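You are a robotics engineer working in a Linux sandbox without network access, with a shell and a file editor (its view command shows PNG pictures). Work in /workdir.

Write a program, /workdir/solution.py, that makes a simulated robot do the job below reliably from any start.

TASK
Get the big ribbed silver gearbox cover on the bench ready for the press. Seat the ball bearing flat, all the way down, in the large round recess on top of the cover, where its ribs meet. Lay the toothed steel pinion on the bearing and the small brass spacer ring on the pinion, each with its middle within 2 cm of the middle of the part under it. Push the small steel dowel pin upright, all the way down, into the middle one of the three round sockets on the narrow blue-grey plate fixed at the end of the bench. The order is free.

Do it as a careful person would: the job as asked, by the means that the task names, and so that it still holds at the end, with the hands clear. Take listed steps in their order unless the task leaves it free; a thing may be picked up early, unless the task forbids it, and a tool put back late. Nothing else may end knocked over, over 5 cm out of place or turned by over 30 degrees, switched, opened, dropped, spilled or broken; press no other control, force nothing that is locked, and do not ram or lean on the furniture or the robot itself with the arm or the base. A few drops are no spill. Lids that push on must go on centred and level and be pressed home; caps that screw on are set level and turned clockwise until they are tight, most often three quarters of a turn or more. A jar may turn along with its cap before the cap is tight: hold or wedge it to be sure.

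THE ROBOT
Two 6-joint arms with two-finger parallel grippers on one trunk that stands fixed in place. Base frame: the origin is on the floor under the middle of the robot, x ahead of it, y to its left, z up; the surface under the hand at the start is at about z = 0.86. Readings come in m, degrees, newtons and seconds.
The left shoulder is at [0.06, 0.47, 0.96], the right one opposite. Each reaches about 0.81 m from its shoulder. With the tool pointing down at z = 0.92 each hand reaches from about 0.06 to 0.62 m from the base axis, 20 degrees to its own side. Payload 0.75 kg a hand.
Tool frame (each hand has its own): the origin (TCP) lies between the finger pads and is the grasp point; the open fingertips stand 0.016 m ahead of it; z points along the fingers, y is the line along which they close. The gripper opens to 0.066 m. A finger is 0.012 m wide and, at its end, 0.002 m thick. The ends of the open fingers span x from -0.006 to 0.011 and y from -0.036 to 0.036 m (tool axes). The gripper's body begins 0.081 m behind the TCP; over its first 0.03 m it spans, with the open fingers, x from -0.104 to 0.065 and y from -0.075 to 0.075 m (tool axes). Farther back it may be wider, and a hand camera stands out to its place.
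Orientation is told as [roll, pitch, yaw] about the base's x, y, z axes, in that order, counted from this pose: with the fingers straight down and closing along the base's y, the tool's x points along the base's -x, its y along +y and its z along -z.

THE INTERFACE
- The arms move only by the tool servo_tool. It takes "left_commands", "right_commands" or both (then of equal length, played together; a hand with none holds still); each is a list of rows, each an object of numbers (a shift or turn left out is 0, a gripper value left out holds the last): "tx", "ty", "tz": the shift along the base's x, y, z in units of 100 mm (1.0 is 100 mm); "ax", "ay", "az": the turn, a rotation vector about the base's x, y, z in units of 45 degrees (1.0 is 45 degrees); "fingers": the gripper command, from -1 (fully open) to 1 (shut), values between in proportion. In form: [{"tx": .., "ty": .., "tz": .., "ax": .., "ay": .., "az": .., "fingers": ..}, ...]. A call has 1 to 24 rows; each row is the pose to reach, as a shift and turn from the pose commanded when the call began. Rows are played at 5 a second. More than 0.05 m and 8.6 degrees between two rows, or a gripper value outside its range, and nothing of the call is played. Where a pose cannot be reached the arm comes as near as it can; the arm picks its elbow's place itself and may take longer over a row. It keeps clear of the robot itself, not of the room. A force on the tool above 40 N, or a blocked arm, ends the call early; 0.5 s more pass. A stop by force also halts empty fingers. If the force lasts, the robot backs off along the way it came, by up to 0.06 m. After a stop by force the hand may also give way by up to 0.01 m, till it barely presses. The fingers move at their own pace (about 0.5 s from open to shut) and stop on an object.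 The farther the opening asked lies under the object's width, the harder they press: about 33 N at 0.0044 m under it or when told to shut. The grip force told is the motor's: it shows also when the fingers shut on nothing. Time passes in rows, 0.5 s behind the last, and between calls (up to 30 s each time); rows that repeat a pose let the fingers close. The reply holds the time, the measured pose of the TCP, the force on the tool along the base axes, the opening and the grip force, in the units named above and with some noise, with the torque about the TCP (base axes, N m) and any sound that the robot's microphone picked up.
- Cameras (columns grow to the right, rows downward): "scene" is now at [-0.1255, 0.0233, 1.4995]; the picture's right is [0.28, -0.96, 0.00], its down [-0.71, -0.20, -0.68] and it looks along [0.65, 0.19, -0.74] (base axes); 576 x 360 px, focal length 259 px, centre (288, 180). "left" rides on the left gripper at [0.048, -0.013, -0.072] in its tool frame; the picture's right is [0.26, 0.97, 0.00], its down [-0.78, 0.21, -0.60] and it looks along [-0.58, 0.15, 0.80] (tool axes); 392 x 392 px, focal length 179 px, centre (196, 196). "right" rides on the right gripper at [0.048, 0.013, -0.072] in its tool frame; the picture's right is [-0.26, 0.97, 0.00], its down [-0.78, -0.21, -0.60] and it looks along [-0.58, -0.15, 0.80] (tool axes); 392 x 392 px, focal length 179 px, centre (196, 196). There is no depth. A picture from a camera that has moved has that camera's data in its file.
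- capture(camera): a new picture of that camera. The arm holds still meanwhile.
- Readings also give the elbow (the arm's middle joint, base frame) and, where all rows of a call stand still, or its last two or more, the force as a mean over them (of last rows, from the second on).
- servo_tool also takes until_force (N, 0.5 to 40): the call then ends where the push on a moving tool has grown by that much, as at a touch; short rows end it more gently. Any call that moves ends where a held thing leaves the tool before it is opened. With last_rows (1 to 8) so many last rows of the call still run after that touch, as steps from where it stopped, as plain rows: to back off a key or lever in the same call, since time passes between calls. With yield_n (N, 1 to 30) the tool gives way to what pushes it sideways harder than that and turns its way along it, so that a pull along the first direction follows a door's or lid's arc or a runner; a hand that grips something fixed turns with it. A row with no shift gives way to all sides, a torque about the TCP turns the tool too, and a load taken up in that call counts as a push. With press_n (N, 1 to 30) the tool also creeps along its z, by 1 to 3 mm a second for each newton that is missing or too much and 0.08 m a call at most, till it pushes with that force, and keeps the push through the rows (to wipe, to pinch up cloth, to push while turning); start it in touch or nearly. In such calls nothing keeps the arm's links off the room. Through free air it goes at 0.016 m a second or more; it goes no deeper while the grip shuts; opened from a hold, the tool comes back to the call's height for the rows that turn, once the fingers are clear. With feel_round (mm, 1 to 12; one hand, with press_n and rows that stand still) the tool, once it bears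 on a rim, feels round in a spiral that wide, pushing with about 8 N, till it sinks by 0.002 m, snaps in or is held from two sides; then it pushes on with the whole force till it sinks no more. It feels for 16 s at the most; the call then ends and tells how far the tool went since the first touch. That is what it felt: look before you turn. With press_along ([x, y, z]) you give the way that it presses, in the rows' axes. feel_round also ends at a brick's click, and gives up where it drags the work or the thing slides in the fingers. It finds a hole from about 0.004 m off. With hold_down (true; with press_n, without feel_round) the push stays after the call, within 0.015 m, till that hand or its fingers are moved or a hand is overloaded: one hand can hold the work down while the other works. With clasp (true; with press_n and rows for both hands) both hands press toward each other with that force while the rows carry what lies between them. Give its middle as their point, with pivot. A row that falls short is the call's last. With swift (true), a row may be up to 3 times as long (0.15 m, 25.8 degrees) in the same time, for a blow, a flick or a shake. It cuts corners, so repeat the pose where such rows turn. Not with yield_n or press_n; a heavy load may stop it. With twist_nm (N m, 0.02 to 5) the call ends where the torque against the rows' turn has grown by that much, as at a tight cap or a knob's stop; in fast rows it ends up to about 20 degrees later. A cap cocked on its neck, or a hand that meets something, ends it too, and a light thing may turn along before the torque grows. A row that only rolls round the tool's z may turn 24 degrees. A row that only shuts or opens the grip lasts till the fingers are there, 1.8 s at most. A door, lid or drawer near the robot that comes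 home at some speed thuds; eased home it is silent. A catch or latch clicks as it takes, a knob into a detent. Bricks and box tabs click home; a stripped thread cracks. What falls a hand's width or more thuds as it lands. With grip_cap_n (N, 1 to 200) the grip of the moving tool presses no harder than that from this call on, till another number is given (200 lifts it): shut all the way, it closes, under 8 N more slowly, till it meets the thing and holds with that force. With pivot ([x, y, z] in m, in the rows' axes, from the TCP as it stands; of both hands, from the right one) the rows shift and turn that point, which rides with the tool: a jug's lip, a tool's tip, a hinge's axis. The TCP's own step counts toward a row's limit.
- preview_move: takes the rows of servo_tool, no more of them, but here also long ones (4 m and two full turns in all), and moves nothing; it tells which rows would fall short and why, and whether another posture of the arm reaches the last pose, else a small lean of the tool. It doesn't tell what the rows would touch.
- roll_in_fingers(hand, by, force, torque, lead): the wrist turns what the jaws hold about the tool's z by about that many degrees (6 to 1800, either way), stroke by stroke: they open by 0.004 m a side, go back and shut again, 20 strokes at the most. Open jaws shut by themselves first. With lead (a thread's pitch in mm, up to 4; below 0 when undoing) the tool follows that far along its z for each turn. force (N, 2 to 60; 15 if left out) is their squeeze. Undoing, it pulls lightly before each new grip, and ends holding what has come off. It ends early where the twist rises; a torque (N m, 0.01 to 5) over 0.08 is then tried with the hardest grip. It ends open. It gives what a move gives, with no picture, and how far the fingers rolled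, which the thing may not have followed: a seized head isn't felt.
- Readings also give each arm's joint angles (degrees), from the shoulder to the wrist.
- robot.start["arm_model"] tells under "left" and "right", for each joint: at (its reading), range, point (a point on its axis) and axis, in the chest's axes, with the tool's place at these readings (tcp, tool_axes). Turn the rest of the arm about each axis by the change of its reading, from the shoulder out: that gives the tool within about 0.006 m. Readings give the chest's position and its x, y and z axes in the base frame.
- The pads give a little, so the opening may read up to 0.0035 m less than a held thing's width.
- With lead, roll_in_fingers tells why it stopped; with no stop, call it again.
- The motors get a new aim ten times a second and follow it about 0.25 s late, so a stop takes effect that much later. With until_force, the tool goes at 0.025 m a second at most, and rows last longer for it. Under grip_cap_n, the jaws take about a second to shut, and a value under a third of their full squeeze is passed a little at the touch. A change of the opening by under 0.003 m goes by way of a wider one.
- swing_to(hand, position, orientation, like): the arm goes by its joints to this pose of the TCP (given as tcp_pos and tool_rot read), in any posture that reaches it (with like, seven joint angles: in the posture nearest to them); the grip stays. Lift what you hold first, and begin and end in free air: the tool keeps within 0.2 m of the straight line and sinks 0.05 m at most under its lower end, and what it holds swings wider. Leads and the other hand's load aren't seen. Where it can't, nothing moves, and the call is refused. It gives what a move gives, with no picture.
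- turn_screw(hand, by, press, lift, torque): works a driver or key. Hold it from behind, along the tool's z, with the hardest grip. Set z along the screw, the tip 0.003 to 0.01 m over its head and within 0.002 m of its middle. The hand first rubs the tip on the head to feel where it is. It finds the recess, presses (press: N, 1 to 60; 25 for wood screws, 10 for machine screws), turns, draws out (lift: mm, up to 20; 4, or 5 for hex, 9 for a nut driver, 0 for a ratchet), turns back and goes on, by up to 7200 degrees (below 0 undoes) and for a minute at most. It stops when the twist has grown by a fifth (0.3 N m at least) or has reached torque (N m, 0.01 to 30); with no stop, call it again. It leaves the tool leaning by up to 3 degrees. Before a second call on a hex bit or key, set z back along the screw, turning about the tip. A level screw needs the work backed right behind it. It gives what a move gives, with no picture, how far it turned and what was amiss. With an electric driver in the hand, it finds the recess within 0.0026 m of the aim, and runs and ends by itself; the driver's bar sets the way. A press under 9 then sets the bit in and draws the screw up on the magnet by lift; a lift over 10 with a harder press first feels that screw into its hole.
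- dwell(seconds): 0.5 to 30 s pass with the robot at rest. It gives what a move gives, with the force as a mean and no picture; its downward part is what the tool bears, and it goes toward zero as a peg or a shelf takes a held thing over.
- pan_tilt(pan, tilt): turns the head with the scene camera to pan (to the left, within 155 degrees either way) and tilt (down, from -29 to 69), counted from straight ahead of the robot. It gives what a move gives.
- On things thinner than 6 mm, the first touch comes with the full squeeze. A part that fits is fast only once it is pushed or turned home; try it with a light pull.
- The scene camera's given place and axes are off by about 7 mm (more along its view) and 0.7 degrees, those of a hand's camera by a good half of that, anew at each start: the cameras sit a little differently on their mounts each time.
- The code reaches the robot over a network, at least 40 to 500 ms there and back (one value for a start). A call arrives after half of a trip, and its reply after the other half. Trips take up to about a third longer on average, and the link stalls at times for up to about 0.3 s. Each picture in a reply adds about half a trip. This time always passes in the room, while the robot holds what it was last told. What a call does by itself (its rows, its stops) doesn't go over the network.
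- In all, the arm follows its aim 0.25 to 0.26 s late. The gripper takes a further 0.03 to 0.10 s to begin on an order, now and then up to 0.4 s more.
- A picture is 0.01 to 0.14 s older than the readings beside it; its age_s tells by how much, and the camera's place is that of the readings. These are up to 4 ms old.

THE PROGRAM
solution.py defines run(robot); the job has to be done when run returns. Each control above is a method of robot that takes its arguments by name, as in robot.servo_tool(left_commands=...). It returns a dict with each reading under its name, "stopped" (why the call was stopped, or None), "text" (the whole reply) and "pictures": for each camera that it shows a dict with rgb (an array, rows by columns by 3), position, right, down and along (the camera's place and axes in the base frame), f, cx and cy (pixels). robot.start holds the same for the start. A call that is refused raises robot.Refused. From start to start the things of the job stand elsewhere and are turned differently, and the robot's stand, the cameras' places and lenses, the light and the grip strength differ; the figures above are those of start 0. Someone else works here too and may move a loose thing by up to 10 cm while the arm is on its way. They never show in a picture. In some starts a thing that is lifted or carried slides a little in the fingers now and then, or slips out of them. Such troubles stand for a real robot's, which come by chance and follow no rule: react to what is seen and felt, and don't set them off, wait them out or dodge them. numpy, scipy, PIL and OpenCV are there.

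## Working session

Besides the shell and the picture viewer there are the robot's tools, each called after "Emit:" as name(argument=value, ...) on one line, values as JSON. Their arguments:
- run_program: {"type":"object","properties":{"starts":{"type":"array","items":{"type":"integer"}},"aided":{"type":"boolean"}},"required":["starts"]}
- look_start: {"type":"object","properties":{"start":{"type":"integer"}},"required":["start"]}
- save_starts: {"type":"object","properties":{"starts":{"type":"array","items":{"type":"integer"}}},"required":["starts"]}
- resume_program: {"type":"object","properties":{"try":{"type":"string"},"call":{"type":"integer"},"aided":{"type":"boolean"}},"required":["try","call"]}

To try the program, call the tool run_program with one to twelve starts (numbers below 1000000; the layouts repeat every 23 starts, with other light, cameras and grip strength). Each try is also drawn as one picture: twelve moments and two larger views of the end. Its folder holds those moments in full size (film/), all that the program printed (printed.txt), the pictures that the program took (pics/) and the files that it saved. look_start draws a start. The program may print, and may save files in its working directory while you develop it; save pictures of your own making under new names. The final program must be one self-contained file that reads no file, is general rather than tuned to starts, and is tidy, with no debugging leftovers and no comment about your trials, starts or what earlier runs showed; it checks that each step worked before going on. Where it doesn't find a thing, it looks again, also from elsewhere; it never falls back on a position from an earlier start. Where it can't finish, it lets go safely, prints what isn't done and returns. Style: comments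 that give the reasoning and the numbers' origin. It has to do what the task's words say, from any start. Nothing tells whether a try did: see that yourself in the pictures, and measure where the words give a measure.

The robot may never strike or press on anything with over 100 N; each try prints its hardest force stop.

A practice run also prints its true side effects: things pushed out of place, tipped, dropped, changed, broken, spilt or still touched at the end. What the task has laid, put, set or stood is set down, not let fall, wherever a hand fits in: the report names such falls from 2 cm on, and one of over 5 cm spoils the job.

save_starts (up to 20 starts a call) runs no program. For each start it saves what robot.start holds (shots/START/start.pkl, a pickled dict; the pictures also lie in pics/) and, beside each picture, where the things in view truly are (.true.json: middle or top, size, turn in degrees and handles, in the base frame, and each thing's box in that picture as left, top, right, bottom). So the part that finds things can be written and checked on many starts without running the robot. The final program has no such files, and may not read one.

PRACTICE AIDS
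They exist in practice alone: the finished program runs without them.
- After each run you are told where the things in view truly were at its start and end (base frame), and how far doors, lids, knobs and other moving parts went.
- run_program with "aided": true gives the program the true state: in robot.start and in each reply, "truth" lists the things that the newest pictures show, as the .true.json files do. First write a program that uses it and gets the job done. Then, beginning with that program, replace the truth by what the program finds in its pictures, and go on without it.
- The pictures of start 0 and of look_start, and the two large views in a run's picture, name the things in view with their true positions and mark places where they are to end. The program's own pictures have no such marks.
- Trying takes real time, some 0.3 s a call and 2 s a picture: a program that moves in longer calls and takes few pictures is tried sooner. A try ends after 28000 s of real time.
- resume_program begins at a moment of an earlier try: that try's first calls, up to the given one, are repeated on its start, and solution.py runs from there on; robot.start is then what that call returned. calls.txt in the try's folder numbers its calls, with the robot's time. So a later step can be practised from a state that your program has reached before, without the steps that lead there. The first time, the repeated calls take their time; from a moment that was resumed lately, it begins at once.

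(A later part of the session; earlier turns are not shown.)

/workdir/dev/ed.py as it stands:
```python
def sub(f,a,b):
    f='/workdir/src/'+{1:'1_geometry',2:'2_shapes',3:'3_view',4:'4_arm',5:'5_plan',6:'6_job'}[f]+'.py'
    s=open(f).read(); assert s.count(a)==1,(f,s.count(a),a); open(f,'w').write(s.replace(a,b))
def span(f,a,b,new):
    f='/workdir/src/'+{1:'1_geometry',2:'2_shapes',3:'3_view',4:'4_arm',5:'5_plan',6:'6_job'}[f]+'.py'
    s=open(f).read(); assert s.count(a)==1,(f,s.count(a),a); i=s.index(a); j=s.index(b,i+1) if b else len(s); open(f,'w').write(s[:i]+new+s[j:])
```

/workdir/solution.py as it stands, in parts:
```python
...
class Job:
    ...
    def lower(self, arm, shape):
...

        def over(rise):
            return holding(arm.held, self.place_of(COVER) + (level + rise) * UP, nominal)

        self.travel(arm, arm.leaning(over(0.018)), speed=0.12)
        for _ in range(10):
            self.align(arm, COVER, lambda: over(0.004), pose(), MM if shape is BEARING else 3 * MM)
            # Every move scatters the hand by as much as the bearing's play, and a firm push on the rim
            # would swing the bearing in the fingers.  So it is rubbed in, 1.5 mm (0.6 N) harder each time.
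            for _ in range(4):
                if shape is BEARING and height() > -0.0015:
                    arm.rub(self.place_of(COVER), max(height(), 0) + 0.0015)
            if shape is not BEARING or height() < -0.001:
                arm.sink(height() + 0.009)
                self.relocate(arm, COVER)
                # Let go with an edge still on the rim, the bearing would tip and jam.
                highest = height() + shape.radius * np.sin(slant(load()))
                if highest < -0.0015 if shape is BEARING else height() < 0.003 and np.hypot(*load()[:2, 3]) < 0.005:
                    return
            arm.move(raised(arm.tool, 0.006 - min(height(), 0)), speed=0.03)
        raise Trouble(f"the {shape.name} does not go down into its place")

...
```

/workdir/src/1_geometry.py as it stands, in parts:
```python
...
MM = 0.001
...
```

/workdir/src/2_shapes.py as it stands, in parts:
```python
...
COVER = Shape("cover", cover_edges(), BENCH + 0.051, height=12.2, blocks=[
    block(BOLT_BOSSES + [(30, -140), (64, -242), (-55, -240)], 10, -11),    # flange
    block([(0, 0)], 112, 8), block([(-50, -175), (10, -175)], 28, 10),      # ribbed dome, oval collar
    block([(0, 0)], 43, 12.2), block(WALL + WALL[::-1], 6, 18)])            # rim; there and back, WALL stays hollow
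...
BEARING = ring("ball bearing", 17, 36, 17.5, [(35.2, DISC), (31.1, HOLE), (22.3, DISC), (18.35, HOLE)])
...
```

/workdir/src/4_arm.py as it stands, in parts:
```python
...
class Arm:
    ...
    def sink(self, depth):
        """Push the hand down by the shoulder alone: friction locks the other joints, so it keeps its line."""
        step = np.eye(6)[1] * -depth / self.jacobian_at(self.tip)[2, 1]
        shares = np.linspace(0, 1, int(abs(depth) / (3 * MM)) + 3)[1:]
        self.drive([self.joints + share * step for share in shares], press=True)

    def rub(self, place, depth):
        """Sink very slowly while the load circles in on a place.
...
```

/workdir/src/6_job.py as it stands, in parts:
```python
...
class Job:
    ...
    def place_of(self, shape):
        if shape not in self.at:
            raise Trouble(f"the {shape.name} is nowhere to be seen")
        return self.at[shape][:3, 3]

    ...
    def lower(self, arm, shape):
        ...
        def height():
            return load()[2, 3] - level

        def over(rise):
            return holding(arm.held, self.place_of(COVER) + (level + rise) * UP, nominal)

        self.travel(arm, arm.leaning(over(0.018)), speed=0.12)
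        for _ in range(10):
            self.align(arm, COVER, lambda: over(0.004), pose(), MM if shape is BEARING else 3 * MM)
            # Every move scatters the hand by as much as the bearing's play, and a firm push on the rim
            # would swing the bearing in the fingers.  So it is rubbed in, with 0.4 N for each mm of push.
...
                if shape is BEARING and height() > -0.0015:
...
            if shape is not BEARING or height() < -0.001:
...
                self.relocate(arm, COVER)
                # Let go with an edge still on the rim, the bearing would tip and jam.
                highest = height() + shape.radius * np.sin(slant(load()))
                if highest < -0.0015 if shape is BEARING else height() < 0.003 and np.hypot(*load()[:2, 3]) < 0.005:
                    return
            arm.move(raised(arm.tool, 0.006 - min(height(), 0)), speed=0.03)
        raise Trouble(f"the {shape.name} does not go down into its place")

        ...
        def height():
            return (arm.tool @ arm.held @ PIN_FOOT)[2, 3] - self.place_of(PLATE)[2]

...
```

```bash
cd /workdir; for s in 1 4 5; do echo == $s; grep -E 'SER|rub|sink|!!' runs/030_start$s/trace.txt | sed -E 's/ +/ /g; s/\[ /[/g; s/^ ?[0-9]+ //; s/(sink [^[]*)\[.*/\1/' | tr '\n' ' ' | sed -E 's/(None)/\n/g; s/rub [0-9.]+ //g' | cut -c1-420; done
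```

```text
== 1
!! the ball bearing is not where it was [-0.1 0.3 -0.2] [0.4 -0.3 -0.8] [0.5 -0.1 -0.8] [-0.2 0.3 -3.2] sink 5.8 -> 2.5  SER in 14 calls; piv [0.2 -0.3 -0.1] T[0.57, 0.22, 0.927]/1 T[0.57, 0.22, 0.911]/
 [-0.7 1.2 2.9] [0. 0.4 2.2] [-1.3 0.7 -0.1] [1.4 0.1 0.3] [0.1 -0.2 -1.1] [1. -0.5 -1.3] [0.8 -0.2 -1.3] [0.5 0.5 -5.8] sink 3.2 -> 1.1  SER in 34 calls; piv [0.4 -0.7 -0.1] T[0.57, 0.22, 0.926]/2 T[0.57, 0.22, 0.911]/
 [0.3 1.1 -0.6] [0.1 0.8 -1.6] sink 7.4 -> 1.2  [-0.7 0.3 0.5] [0.4 0.4 -0.1] [1.2 -1. 0. ] [0.7 0.3 -0.1] [-2.2 1.3 0.2] [0.8 0. 1.8] [-0.6 0.7 0.3] [-0.3 0.6 -0.3] [0.2 0.5 -3.2] sink 5.8 -> 3.5  SER in 39 calls; piv [-0.7 -0.9 0.3] T[0.57, 0.22, 0.926]/1 T[0.57, 0.22, 0.911]/
 [0.5 -0.2 -1.4] [0.5 -0. -1.6] sink 7.4 -> 0.2  [-1.5 2.4 0.6] [1. -0.5 0.3] [-0.4 -0.5 0.4] [0.6 -0.2 -0.2] [-1.1 0.9 1.3] [-0.5 0.7 1.7] [-0.6 0.5 0. ] [0.2 0.6 -0.9] [-0.5 1.8 0.9] [1. 0.1 2.1] [-1. 1.4 0.5] [0.1 0.9 -0.3] [-0.2 0.3 -0.6] [0.7 -0.1 -1.6] sink 7.4 -> 3.2  SER in 53 calls; piv [0.4 -2.8 -0.1] T[0.57, 0.22, 0.928]/1 T[0.57, 0.22, 0.911]/
 [-0.2 0.6 -2.7] sink 6.3 -> 3.1  SER in 17 calls; piv [0.4 -2.9 -0.1] T[0.57, 0.22, 0.927]/1 T[0.57, 0.22, 0.911]/
 [0.2 0.2 -6.4] sink 2.6 -> 1.1  SER in 9 calls; piv [0.4 -3.1 -0.1] T[0.57, 0.22, 0.925]/2 T[0.57, 0.22, 0.911]/
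 
== 4
[-0.4 0.3 -2.2] sink 6.8 -> 3.4  SER in 13 calls; piv [0. -0.8 -0. ] T[0.57, 0.22, 0.927]/1 T[0.57, 0.22, 0.911]/
 [-1.1 0.4 -0.6] [-0.4 0.3 -2.9] sink 6.1 -> 0.6  SER in 9 calls; piv [0.2 -1. -0.1] T[0.57, 0.22, 0.929]/1 T[0.57, 0.22, 0.911]/
 [-0.7 0. -0.8] [-0.4 0. -5.9] sink 3.1 -> 1.5  SER in 11 calls; piv [0.1 -1.5 -0. ] T[0.57, 0.22, 0.925]/2 T[0.57, 0.22, 0.911]/
 [-0.2 -0.8 -0.1] [0.8 -0.1 -1.8] sink 7.2 -> 5.8  SER in 12 calls; piv [0.2 -2.1 -0.1] T[0.57, 0.22, 0.925]/1 T[0.57, 0.22, 0.911]/
 [-0. 0.9 -0.1] [0.2 -0.8 -0.3] [0.8 -0.3 -0.7] [1.3 -0.3 -1.1] sink 7.9 -> -0.1  [-0.1 0.6 1.4] [0.5 0.2 -0. ] [0.2 0. -0.3] [1.2 0.3 -0.9] [-1.3 -0.4 0.1] [-0.4 0.9 0.2] [-0.2 0.3 -1.3] [-0.3 0.3 -1.5] sink 7.5 -> 2.6  SER in 39 calls; piv [-1.3 -6. 0.5] T[0.57, 0.22, 0.929]/2 T[0.57, 0.22, 0.911]/
 [0.3 0.5 -0.5] [0.2 0.2 -3.1] sink 5.9 -> 2.3  SER in 9 calls; piv [-1.4 -6.2 0.5] T[0.57, 0.22, 0.927]/1 T[0.57, 0.22, 0.911]/
 
== 5
!! the ball bearing is not where it was [0.2 0.4 -2.9] sink 6.1 -> 3.0  SER in 15 calls; piv [-0.3 -0.6 0.1] T[0.57, 0.22, 0.927]/1 T[0.57, 0.22, 0.911]/
 [-1. 0.4 -0.4] [0.2 0.2 -1.1] [0.6 -0. -2. ] sink 7.0 -> 3.0  SER in 15 calls; piv [-0.2 -0.5 0.1] T[0.57, 0.22, 0.928]/0 T[0.57, 0.22, 0.911]/
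 [-0.5 -0.1 -2.5] sink 6.5 -> 3.7  SER in 10 calls; piv [-0.8 -1.3 0.3] T[0.57, 0.22, 0.927]/1 T[0.57, 0.22, 0.911]/
 [-0.2 0.6 -0.7] [0.6 0.3 -2.4] sink 6.6 -> 3.3  SER in 10 calls; piv [-0.8 -1.2 0.3] T[0.57, 0.22, 0.927]/2 T[0.57, 0.22, 0.911]/
 [0.2 1.9 0.3] [0.3 0.1 -0.1] [-0.2 0.3 -0.4] [-0.1 0.2 -1.7] sink 7.3 -> 2.0  SER in 13 calls; piv [-0.6 -1.3 0.2] T[0.57, 0.22, 0.929]/1 T[0.57, 0.22, 0.911]/
 [0.2 0.1 -3.8] sink 5.2 -> 3.0  SER in 9 calls; piv [-0.7 -1.6 0.3] T[0.57, 0.22, 0.926]/2 T[0.57, 0.22, 0.911]/
 
```

```bash
cd /workdir/dev; python3 - <<'E'
from ed import *
sub(6,"""So it is rubbed in, 1.5 mm (0.6 N) harder each time.
            for _ in range(4):
                if shape is BEARING and height() > -0.0015:
                    arm.rub(self.place_of(COVER), max(height(), 0) + 0.0015)
""","""So it is rubbed in, with 0.4 N for each mm of push.
            for push in np.array([1.5, 2.5, 3.5, 4.5]) * MM:
                if shape is BEARING and height() > -0.0015:
                    arm.rub(self.place_of(COVER), max(height(), 0) + push)
""")
sub(6,"                arm.sink(height() + 0.009)\n","                arm.sink(height() + 0.011)\n")
E
cd ..; awk '$1>=165 && $1<=225' runs/025_start2/trace.txt | sed -E 's/ +/ /g' | cut -c1-170; ls runs/025_start2/pics | grep png | tail -22 | tr '\n' ' '
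```

```text
165 fit spacer ring 0.78/72 [577. 217.1 947.9] 1.9 d [-2. 0.9 -2.4 0.8 1.6 -0. ] T[0.568, 0.22, 0.957]/0
165 fit cover 0.93/302 [578.2 216.9 911. ] 0.1 d [-0.6 0.8 -0. 0.1 -0. -0. ] T[0.57, 0.22, 0.911]/None
165 PLACED spacer ring [-1.3 0.2 36.9] 1.8 T[0.568, 0.22, 0.957]/0
169 fit socket plate 0.97/362 [ 625.5 -158.8 862.2] 4.2 d [ -0.5 -16.3 -5.8 3.1 2.8 -1.2] T[0.63, -0.15, 0.868]/None
172 fit socket plate 0.96/356 [ 638.7 -156.1 871.9] 2.0 d [ 0.5 8.9 3.9 1.9 -0.7 1.3] T[0.63, -0.15, 0.868]/None
172 anchor right [ 0. 0.1 0. -5.8 0.2 1.8] sd [1.5 1.1 1.8 0.5 0.9 1. ]
174 fit dowel pin 0.87/78 [456.3 -77.8 866. ] 0.0 x[57.3 -0.7 0. ] d [-8.2 6.5 -0. -0. -0. -0.7] T[0.445, -0.06, 0.866]/90
174 grasp dowel pin 0 room 42
178 fit dowel pin 0.88/79 [456.4 -77.1 866. ] 0.0 x[57.3 -0.7 0. ] d [ 0.1 0.7 -0. -0. -0. 0. ] T[0.445, -0.06, 0.866]/90
179 trim 1 left [ 0.2 0. 1.3 0.1 -0.3 0.3]
180 sink 24.7 -> 18.0 [-8.1, -11.2, 6.2]
182 fit dowel pin 0.99/89 [456.5 -76.9 866.1] 0.1 x[57.3 -0.5 0.1] d [ 0.1 0.2 0. -0. -0. 0.1] T[0.445, -0.06, 0.866]/90
183 grip w 10.4 tip [442.4 -78.9 864.8]
186 [stop] stopped in row 10 (right hand): the held thing left the tool; the commanded pose is now the measured one
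186 !! the right arm was stopped: stopped in row 10 (right hand): the held thing left the tool; the commanded pose is now the measured one
187 grip w 0.0 tip [457.8 -76.1 948.8]
192 survey cover [551. 203.] socket [ 604. -156.] dowel [ 596. -346.]
195 fit socket plate 0.97/361 [ 638.8 -173.1 869.1] 0.2 d [ 34.8 -17.1 1.1 -0.2 -0. -1. ] T[0.63, -0.15, 0.868]/None
198 fit socket plate 0.97/358 [ 638.3 -173. 867.7] 0.2 d [ 0.4 0.1 -0.3 0.2 -0.1 -0. ] T[0.63, -0.15, 0.868]/None
198 anchor right [ 0. -0.1 0.4 -6. 0.1 2.2] sd [1.5 1. 1.6 0.4 0.7 0.8]
200 fit dowel pin 0.38/34 [ 663.3 -338.5 866. ] 0.0 x[-55.8 -12.8 -0. ] d [33.5 25.7 0. -0. -0. 27.9] T[0.389, -0.146, 0.866]/90
200 !! the dowel pin is not where it was last seen
203 survey cover [552. 204.] socket [ 604. -156.] dowel [ 596. -346.]
206 fit socket plate 0.97/362 [ 637.6 -174.1 868.2] 0.1 d [ 33.6 -18.1 0.2 -0.1 0. -1.2] T[0.63, -0.15, 0.868]/None
209 fit socket plate 0.96/355 [ 638. -174.2 867.7] 0.2 d [ 0.3 -0.3 -0.3 0.1 -0.2 -0.1] T[0.63, -0.15, 0.868]/None
209 anchor right [ 0. -0.1 0.5 -6.1 0.2 2.3] sd [1.5 0.9 1.5 0.4 0.7 0.7]
211 fit dowel pin 0.40/36 [ 664. -338.8 866. ] 0.0 x[-55.8 -12.8 -0. ] d [34.5 26. 0. -0. -0. 27.9] T[0.389, -0.146, 0.866]/90
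211 !! the dowel pin is not where it was last seen
214 survey cover [552. 204.] socket [ 604. -156.] dowel [ 596. -346.]
217 fit socket plate 0.98/363 [ 637.4 -174.4 868. ] 0.1 d [ 33.4 -18.4 -0. -0.1 0.1 -1.3] T[0.63, -0.15, 0.868]/None
220 fit socket plate 0.96/352 [ 637.7 -174.5 867.9] 0.1 d [ 0.1 -0.4 -0.1 0.1 -0. -0.1] T[0.63, -0.15, 0.868]/None
220 anchor right [ 0. -0.1 0.5 -6.1 0.1 2.5] sd [1.6 0.8 1.4 0.4 0.6 0.6]
222 fit dowel pin 0.41/37 [ 606.1 -353.7 866. ] 0.0 x[-57.3 1.9 -0. ] d [-23.4 11.2 -0. -0. -0. 13.1] T[0.389, -0.146, 0.866]/90
222 !! the dowel pin is not where it was last seen
225 survey cover [552. 204.] socket [ 604. -156.] dowel [ 596. -346.]
238_right.png 242_right.png 244_right.png 247_scene.png 250_right.png 254_right.png 256_right.png 259_scene.png 262_right.png 266_right.png 268_right.png 271_scene.png 274_right.png 277_right.png 280_right.png 283_scene.png 286_right.png 289_right.png 292_right.png 295_scene.png 297_left.png 298_left.png 
```

```bash
cd /workdir; ls; wc -l src/*; cat dev/build.sh
```

```text
__pycache__
dev
pics
runs
shots
solution.py
src
start0
v
   92 src/1_geometry.py
  151 src/2_shapes.py
  164 src/3_view.py
  278 src/4_arm.py
   70 src/5_plan.py
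  533 src/6_job.py
 1288 total
#!/bin/bash
# build.sh            -> clean program; build.sh hook -> with logging; build.sh FILE -> library + FILE + logging
cd /workdir
if [ -z "$1" ]; then cat src/*.py > solution.py; elif [ "$1" = hook ]; then cat src/*.py dev/hook.py > solution.py; else cat src/*.py $1 dev/hook.py > solution.py; fi
python3 -m py_compile solution.py
```

```bash
cd /workdir; cat src/1_geometry.py src/2_shapes.py
```

```text
"""Get the gearbox cover ready for the press.

The left arm seats the bearing and lays the pinion and the spacer on it; the
right arm stands the dowel pin in the middle socket.

The arms read a centimetre or more wrong, while the bearing has 0.5 mm of play
and the pin 1 mm.  So the head camera only tells roughly where things are.
All fine work goes by the hand cameras: an edge model of each part is fitted to
the picture, which gives its pose against the fingers seen in the same camera.
Lengths are in metres, except in the tables of the parts' shapes (millimetres).
"""
import itertools

import cv2
import numpy as np

MM = 0.001
DEG = np.pi / 180
UP = np.array([0.0, 0.0, 1.0])
BENCH = 0.86    # height of the bench top, as the robot's description gives it


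class Trouble(Exception):
    """A step did not work out; the caller looks again and retries."""


# ---------------------------------------------------------------- geometry

def turn(vector):
    """Rotation matrix of a rotation vector."""
    return cv2.Rodrigues(np.array(vector, float))[0]


def turn_vector(rotation):
    """Rotation vector of a rotation matrix."""
    skew = (rotation - rotation.T)[[2, 0, 1], [1, 2, 0]] / 2
    sine, cosine = np.linalg.norm(skew), (np.trace(rotation) - 1) / 2
    if sine < 1e-6:
        return skew if cosine > 0 else cv2.Rodrigues(rotation.copy())[0].ravel()
    return skew * np.arctan2(sine, cosine) / sine


def pose(place=(0, 0, 0), rotation=np.eye(3)):
    """4 x 4 pose; rounded axes are squared up."""
    u, _, vt = np.linalg.svd(rotation)
    out = np.eye(4)
    out[:3, :3], out[:3, 3] = u @ vt, place
    return out


inverse = np.linalg.inv


def carry(frame, points):
    """Points given in a frame, told in the frame's parent."""
    return np.asarray(points) @ frame[:3, :3].T + frame[:3, 3]


def raised(frame, height):
    return pose(height * UP) @ frame


def gap(goal, frame):
    """Shift and turn (base axes) that take frame to goal."""
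    return np.r_[goal[:3, 3] - frame[:3, 3], turn_vector(goal[:3, :3] @ frame[:3, :3].T)]


def nudged(frame, step):
    """The frame shifted, and turned about its own origin."""
    return pose(frame[:3, 3] + step[:3], turn(step[3:]) @ frame[:3, :3])


def levelling(axis):
    """The shortest turn that takes an axis straight up."""
    normal = np.cross(axis, UP)
    sine = np.linalg.norm(normal)
    return turn(normal * np.arctan2(sine, axis[2]) / max(sine, 1e-9))


def slant(frame):
    return np.arccos(np.clip(frame[2, 2], -1, 1))


def facing(heading, lean, spin=0.0):
    """Tool axes: fingers down, leaning forward towards heading, spun about their length."""
    return turn(heading * UP) @ turn([0, -lean, 0]) @ np.diag([-1.0, 1, -1]) @ turn(spin * UP)


def wrapped(angle):
    return (angle + np.pi) % (2 * np.pi) - np.pi


# ------------------------------------------------------------------ shapes
# A shape is a table of edge samples: the point, the direction from the bright
# side of the edge to the dark one, and the edge's own direction.  Flat machined
# tops show brighter than the bevels, walls and holes round them, so most edges
# are the borders of top faces.  The sizes were measured on close-up pictures.

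DISC, HOLE = 1, -1


def circle(radius, z, kind, x=0.0, y=0.0, span=(0, 360), step=3.0):
    count = max(10, int((span[1] - span[0]) * DEG * radius / step))
    angle = (span[0] + (np.arange(count) + 0.5) * (span[1] - span[0]) / count) * DEG
    out = np.c_[np.cos(angle), np.sin(angle), np.zeros(count)]
    return np.c_[([x, y, z] + radius * out) * MM, kind * out, np.cross(UP, out)]


def line(start, end, dark, step=3.0):
    run = np.subtract(end, start)
    length = np.linalg.norm(run)
    count = max(3, int(length / step))
    points = start + run * (np.arange(count)[:, None] + 0.5) / count
    return np.c_[points * MM, np.tile(np.r_[dark, run / length], (count, 1))]


RECESS_EDGES = np.vstack([circle(21.8, 0, HOLE), circle(36.95, 12.2, HOLE), circle(43.2, 12.2, DISC)])
BOLT_BOSSES = [(-122.1, -190.3), (-136.0, -60.0), (-133.3, 59.5), (-81.4, 121.0), (-5.2, 145.6),
               (72.4, 125.9), (127.3, 68.3), (143.7, -15.2), (113.8, -89.4)]


def cover_edges():
    """The cover's top, from the middle of the recess's floor."""
    edges = [RECESS_EDGES, circle(12.85, 8.2, HOLE, -84.9, -18.0), circle(17.05, 8.2, DISC, -84.9, -18.0)]
    for x, y in BOLT_BOSSES:
        edges += [circle(11.3, -11.6, DISC, x, y), circle(5.05, -11.6, HOLE, x, y)]
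    for x, y in [(-18.4, 106.4), (103.6, -27.9), (-99.7, -70.3), (-74.8, -140.5), (69.2, 82.4)]:
        edges += [circle(8.6, 8.0, DISC, x, y), circle(3.75, 8.0, HOLE, x, y)]        # inner bosses
    for x, y in [(-27.7, 48.5), (48.5, 27.7), (28.2, -48.3)]:
        edges.append(circle(6.5, 18.5, DISC, x, y))
    # The keyhole-shaped wall round the recess: arcs between those three studs, and three sides.
    for span in [(-120, -75), (-50, 18), (42, 108)]:
        edges += [circle(52.95, 17.05, HOLE, span=span), circle(57.55, 17.05, DISC, span=span)]
    for half, end, out in [(40.4, -119.9, -1), (44.8, -124.5, 1)]:
        edges.append(line((end, -33, 17.05), (end, 33, 17.05), (-out, 0, 0)))
        edges += [line((-108, side * half, 17.05), (-45, side * half, 17.05), (0, side * out, 0))
                  for side in (1, -1)]
    return np.vstack(edges)


def socket_edges(x):
    return np.vstack([circle(19.05, 24, DISC, x, step=2), circle(8.05, 24, HOLE, x, step=2)])


def plate_edges(eye, _up):
    """Three sockets in a row along x, from the floor of the middle one; the plate is darker than the bench."""
    edges = [socket_edges(x) for x in (-65, 0, 65)]
    for side in (1, -1):
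        # A side that faces the eye shows down to the bench, any other to the foot of its bevel.
        zx, zy = np.where(side * eye[:2] / MM > [100, 35], -6, -1)
        edges += [line((side * 100, -28, zx), (side * 100, 28, zx), (-side, 0, 0), 4),
                  line((-92, side * 34.9, zy), (92, side * 34.9, zy), (0, -side, 0), 4)]
    return np.vstack(edges)


def finger_edges(opening):
    """Outline of the black fingers in the tool frame: tip, back edge and front ridge of each."""
    edges = []
    for side in (1, -1):
        def at(x, y, z):
            return x, side * (opening / MM / 2 + y), z
        edges += [line(at(-2, 0, 14.8), at(5, 0, 15.3), (0, 0, -1), 0.6),
                  line(at(-2, 0.3, 12), at(-20.7, 5.5, -40), (1, 0, 0), 1.8),
                  line(at(8.9, 3.1, 14), at(13, 11.1, -5.5), (-1, 0, 0), 1)]
    return np.vstack(edges)


def pin_edges(eye, up):
    """The 12 x 50 mm pin (axis x, from its middle) as seen from eye: a dark outline."""
    eye = eye / MM
    distance = np.hypot(*eye[1:])
    towards = np.arctan2(eye[2], eye[1])
    graze = np.arccos(min(6 / distance, 1))
    edges = []
    for angle in (towards - graze, towards + graze):
        out = np.array([0, np.cos(angle), np.sin(angle)])
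        edges.append(line(6 * out - [23, 0, 0], 6 * out + [23, 0, 0], -out, 1.5))
    for end in (1, -1):
        if end * up[0] > 0.7:   # an end face that looks up shows as a bright disc
            edges.append(PIN_TOP.edges(eye, up)[:, [2, 0, 1, 5, 3, 4, 8, 6, 7]] + np.eye(9)[0] * 25 * end * MM)
            continue
        # An end that faces the eye shows the far half of its rim as outline, the other end the near half.
        angle = towards + np.pi * (end * eye[0] > 25) + np.linspace(-1, 1, 15)
        out = np.c_[np.zeros(15), np.cos(angle), np.sin(angle)]
        edges.append(np.c_[(5.6 * out + [24.3 * end, 0, 0]) * MM, -out - [end, 0, 0], np.cross([1, 0, 0], out)])
    return np.vstack(edges)


def finger_hull(opening, side):
    """Points on the four long edges of one wedge-shaped finger, in the tool frame."""
    back = np.arange(0, 80, 10.0)       # distance from the tip; the slopes are those of finger_edges
    return np.vstack([np.c_[x, side * (opening / MM / 2 + y), 15.5 - back] * MM
                      for x in (-1 - 0.36 * back, 8.6 + 0.21 * back) for y in (0.1 * back, 2.5 + 0.41 * back)])


def block(corners, margin, top):
    """An upright obstacle: a polygon (or line, or point) grown by margin, and the height of its top."""
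    return np.c_[corners, np.full(len(corners), top)] * MM, margin * MM


class Shape:
    def __init__(self, name, edges, level=BENCH, height=0.0, radius=0.0, bore=0.0, brass=False, blocks=()):
        self.name, self.brass, self.blocks = name, brass, blocks
        self.edges = edges if callable(edges) else lambda eye, up: edges
        self.level = level      # height of the shape's origin while it lies on the bench
        self.height, self.radius, self.bore = height * MM, radius * MM, bore * MM

    def hull(self, frame):
        """Points round both ends of a round part."""
        rims = [circle(self.radius / MM + 1, z, DISC, step=8)[:, :3] for z in (0, self.height / MM)]
        points = np.vstack(rims)
        return carry(frame, points[:, [2, 0, 1]] - [self.height / 2, 0, 0] if self is PIN else points)


def ring(name, height, radius, bore, circles, brass=False):
    """A ring-shaped part, from the middle of its underside."""
    edges = np.vstack([circle(r, height, kind, step=2) for r, kind in circles])
    return Shape(name, edges, BENCH, height, radius, bore, brass, [block([(0, 0)], radius, height)])


# The height of the cover and of the plate is the depth of the hole that takes a part.
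WALL = [(-122, -43), *(circle(55.3, 0, DISC, span=(-140, 140), step=20)[:, :2] / MM), (-122, 43), (-122, -43)]
COVER = Shape("cover", cover_edges(), BENCH + 0.051, height=12.2, blocks=[
    block(BOLT_BOSSES + [(30, -140), (64, -242), (-55, -240)], 10, -11),    # flange
    block([(0, 0)], 112, 8), block([(-50, -175), (10, -175)], 28, 10),      # ribbed dome, oval collar
    block([(0, 0)], 43, 12.2), block(WALL + WALL[::-1], 6, 18)])            # rim; there and back, WALL stays hollow
PLATE = Shape("socket plate", plate_edges, BENCH + 0.008, height=24, blocks=[
    block([(-100, -35), (100, -35), (100, 35), (-100, 35)], 0, 2), block([(-65, 0), (65, 0)], 20, 24)])
PIN = Shape("dowel pin", pin_edges, BENCH + 0.006, height=50, radius=6, blocks=[block([(-22, 0), (22, 0)], 6, 6)])
BEARING = ring("ball bearing", 17, 36, 17.5, [(35.2, DISC), (31.1, HOLE), (22.3, DISC), (18.35, HOLE)])
PINION = ring("pinion", 22, 36, 12.5, [(24.4, HOLE), (19.75, DISC), (13.15, HOLE)])
SPACER = ring("spacer ring", 12, 19, 10.5, [(18.6, DISC), (10.95, HOLE)], brass=True)

PIN_TOP = Shape("pin's top", circle(4.6, 0, DISC, step=0.6), radius=6)

# Features that are quick to search for because they look the same however their owner is turned.
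RECESS = Shape("recess", RECESS_EDGES, COVER.level)
SOCKET = Shape("socket", socket_edges(0), PLATE.level)
# From afar the pin is only a bright streak between two dark ones.
STREAK = Shape("streak", np.vstack([line((-22, side * y, 3), (22, side * y, 3), (0, side * dark, 0), 4)
                                    for side in (1, -1) for y, dark in ((3, 1), (8.5, -1))]), PIN.level)
```

```bash
cd /workdir; cat src/3_view.py
```

```text
# ------------------------------------------------------------------ vision

def sample(image, pixels):
    pixels = pixels.astype(np.float32)
    return cv2.remap(image, pixels[..., 0], pixels[..., 1], cv2.INTER_LINEAR)


def camera_pose(picture):
    return pose(picture["position"], np.array([picture[k] for k in ("right", "down", "along")]).T)


def spread(shift, rise, tilt, spin):
    """Covariance of a pose from its standard deviations."""
    return np.diag(np.square([shift, shift, rise, tilt, tilt, spin]))


def ladder(half, step):
    """Even steps from 0 to either side, as far as half."""
    return np.arange(-(half // step), half // step + 1) * step


def lattice(half, step, rises=(0.0,)):
    """Shifts that fill a square or rectangle, ordered in tiles of 5 cm."""
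    sides = [ladder(h, step) for h in np.broadcast_to(half, 2)]
    shifts = np.stack(np.meshgrid(*sides, rises), -1).reshape(-1, 3)
    return shifts[np.lexsort(np.floor(shifts[:, :2].T / 0.05))]


def tilts(*degrees):
    """Rotation vectors: no turn, and tilts by each of these angles to six sides."""
    return [np.zeros(3)] + [turn(side * DEG * UP)[0] * angle * DEG for angle in degrees for side in range(0, 360, 60)]


class Fit:
    """A shape's pose, its covariance, and how many of the edge samples in view agree with it."""

    def __init__(self, frame, cover, hits, seen):
        self.pose, self.cover, self.hits = frame, cover, hits
        self.share = hits / max(seen, 1)
        # On a thing in full view 70 % or more of the samples agree, between the fingers 60 %.  On anything
        # else it is under half, but up to 55 % on other rings when a ring may take any height and tilt.
        self.good = self.share > 0.5 and hits > 25
        self.sure = self.good and self.share > 0.62


class View:
    """A picture and the pose of the camera that took it."""

    def __init__(self, picture, camera):
        self.camera, self.focal = camera, picture["f"]
        self.middle = np.array([picture["cx"], picture["cy"]]) - 0.5    # pixel centres are whole numbers here
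        # Bench and cover are grey and fill most of a picture: balanced on them, any light gives the same colours.
        rgb = picture["rgb"].astype(np.float32)
        light = rgb.sum(2)
        rgb *= 170 / np.median(rgb[light >= np.percentile(light, 60)], 0)
        red, green, blue = np.moveaxis(rgb, 2, 0)
        self.grey = 0.3 * red + 0.59 * green + 0.11 * blue
        self.yellow = 0.7 * red + 0.3 * green - blue    # singles out brass, but its edges are less sharp
        self.hidden = np.zeros(light.shape, bool)
        self.hidden[:3] = self.hidden[-3:] = self.hidden[:, :3] = self.hidden[:, -3:] = True
        self.gradients = {}

    def hide(self, points):
        """Leave what the hull of some points covers out of later fits."""
        pixels = np.clip(self.project(points), -2000, 2000).astype(np.int32)
        mask = cv2.fillConvexPoly(np.zeros(self.hidden.shape, np.uint8), cv2.convexHull(pixels), 1)
        self.hidden |= cv2.dilate(mask, np.ones((5, 5))) > 0
        self.gradients = {}

    def project(self, points):
        local = (points - self.camera[:3, 3]) @ self.camera[:3, :3]
        return local[..., :2] / np.maximum(local[..., 2:], 0.005) * self.focal + self.middle

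    def blocked(self, pixels):
        column, row = np.clip(np.round(pixels), 0, np.array(self.hidden.shape[::-1]) - 1).astype(int).T
        return self.hidden[row, column]

    def edges(self, shape, frame):
        return shape.edges((self.camera[:3, 3] - frame[:3, 3]) @ frame[:3, :3], frame[2, :3])

    def outline(self, edges, frame):
        """The edge samples in the picture, and the picture's normals towards their dark sides."""
        points = carry(frame, edges[:, :3])
        pixels = self.project(points)
        dark, along = (self.project(points + 1e-4 * edges[:, k:k + 3] @ frame[:3, :3].T) - pixels for k in (3, 6))
        normals = np.c_[-along[:, 1], along[:, 0]]
        normals *= (np.sign((normals * dark).sum(1)) / (np.linalg.norm(normals, axis=1) + 1e-12))[:, None]
        return pixels, normals

    def nearest_edges(self, image, pixels, normals, reach):
        """Along each normal the best fall in brightness: its distance, its weight, and whether it is in view."""
        steps = np.arange(-reach - 1, reach + 1.01, 0.5)
        profile = sample(image, pixels[:, None] + steps[:, None] * normals[:, None])
        fall, steps = profile[:, :-2] - profile[:, 2:], steps[2:-2]
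        before, here, after = fall[:, :-2], fall[:, 1:-1], fall[:, 2:]
        peak = (here >= before) & (here > after)
        # Past a clear contrast, being near counts for more than being strong.
        merit = peak * np.minimum(here, 25 + 0.2 * here) * np.exp(-0.5 * (steps / reach) ** 2)
        best = np.arange(len(pixels)), merit.argmax(1)
        bend = np.minimum(before[best] - 2 * here[best] + after[best], -1e-3)
        distance = steps[best[1]] + np.clip(0.25 * (before[best] - after[best]) / bend, -0.5, 0.5)
        seen = ~self.blocked(pixels) & ~self.blocked(pixels + distance[:, None] * normals)
        return distance, (seen & peak[best]) * np.clip((here[best] - 3) / 15, 0, 1), seen

    def fit(self, shape, frame, expected, prior, reaches):
        """Move a shape from frame till its edges lie on the picture's.  prior: covariance of the expected pose."""
        image = cv2.GaussianBlur(self.grey + 0.8 * self.yellow * shape.brass, (0, 0), 0.6)
        stiffness = inverse(prior)
        for reach in reaches:
            edges = self.edges(shape, frame)
            pixels, normals = self.outline(edges, frame)
            distance, weight, seen = self.nearest_edges(image, pixels, normals, reach)
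            found = pixels + distance[:, None] * normals
            if shape.brass:     # a steel hub of the same size does not count
                weight *= sample(self.yellow, (found - 2 * normals)[None])[0] > 30
            for width in (reach / 2, reach / 3, reach / 4, reach / 4):
                points = carry(frame, edges[:, :3])
                miss = ((found - self.project(points)) * normals).sum(1)
                local = (points - self.camera[:3, 3]) @ self.camera[:3, :3]
                depth = np.maximum(local[:, 2:], 0.005)
                slope = np.c_[normals, -(normals * local[:, :2]).sum(1, keepdims=True) / depth]
                slope = slope * self.focal / depth @ self.camera[:3, :3].T
                jacobian = np.c_[slope, np.cross(points - frame[:3, 3], slope)]
                # Samples scatter by 0.3 px, but neighbours err together, so each counts as 0.7 px.
                trust = weight / (1 + (miss / width) ** 2) ** 2 / 0.7 ** 2
                cover = inverse(jacobian.T @ (jacobian * trust[:, None]) + stiffness)
                frame = nudged(frame, cover @ (jacobian.T @ (trust * miss) + stiffness @ gap(expected, frame)))
        return Fit(frame, cover, int(((weight > 0.2) & (np.abs(miss) < 0.8)).sum()), int(seen.sum()))

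    def scores(self, shape, frame, shifts, blur, samples):
        """For each shift of the shape, how well the picture's gradients agree with its edges (1 at best)."""
        if (shape.brass, blur) not in self.gradients:
            smooth = cv2.GaussianBlur(self.yellow if shape.brass else self.grey, (0, 0), blur)
            gradient = np.dstack([cv2.Sobel(smooth, -1, 1, 0), cv2.Sobel(smooth, -1, 0, 1)]) / 8
            gradient *= (~self.hidden / (np.linalg.norm(gradient, axis=2) + 4))[..., None]
            self.gradients[shape.brass, blur] = gradient
        out = []
        for part in np.array_split(shifts, len(shifts) // 600 + 1):     # the outline changes little within a part
            middle = pose(part.mean(0)) @ frame
            edges = self.edges(shape, middle)
            edges = edges[np.linspace(0, len(edges) - 1, min(samples, len(edges))).astype(int)]
            pixels = self.project(carry(frame, edges[:, :3]) + part[:, None])
            agreement = sample(self.gradients[shape.brass, blur], pixels) * self.outline(edges, middle)[1]
            out.append(-agreement.sum(2).mean(1))
        return np.concatenate(out)

    def search(self, shape, frames, shifts, count=3, apart=0.006, blur=1.2, samples=100):
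        """The best few poses of a shape among all shifts of all frames, with their scores."""
        table = np.array([self.scores(shape, frame, shifts, blur, samples) for frame in frames])
        scores, best = table.max(0), []
        for _ in range(count):
            at = scores.argmax()
            best.append((scores[at], pose(shifts[at]) @ frames[table[:, at].argmax()]))
            scores[np.linalg.norm(shifts[:, :2] - shifts[at, :2], axis=1) < apart] = -1
        return best

    def best_fit(self, shape, expected, prior, shifts, turns=(np.zeros(3),)):
        """Search among shifts and turns of the expected pose, and fit the best candidates."""
        reaches = (5, 3, 2, 2, 1.5) if shape.radius else (8, 6, 4, 3, 2, 2, 1.5)    # big things start farther off
        frames = [nudged(expected, np.r_[0, 0, 0, vector]) for vector in turns]
        fits = [self.fit(shape, frame, expected, prior, reaches) for _, frame in self.search(shape, frames, shifts)]
        return max(fits, key=lambda fit: fit.hits * fit.share)
```

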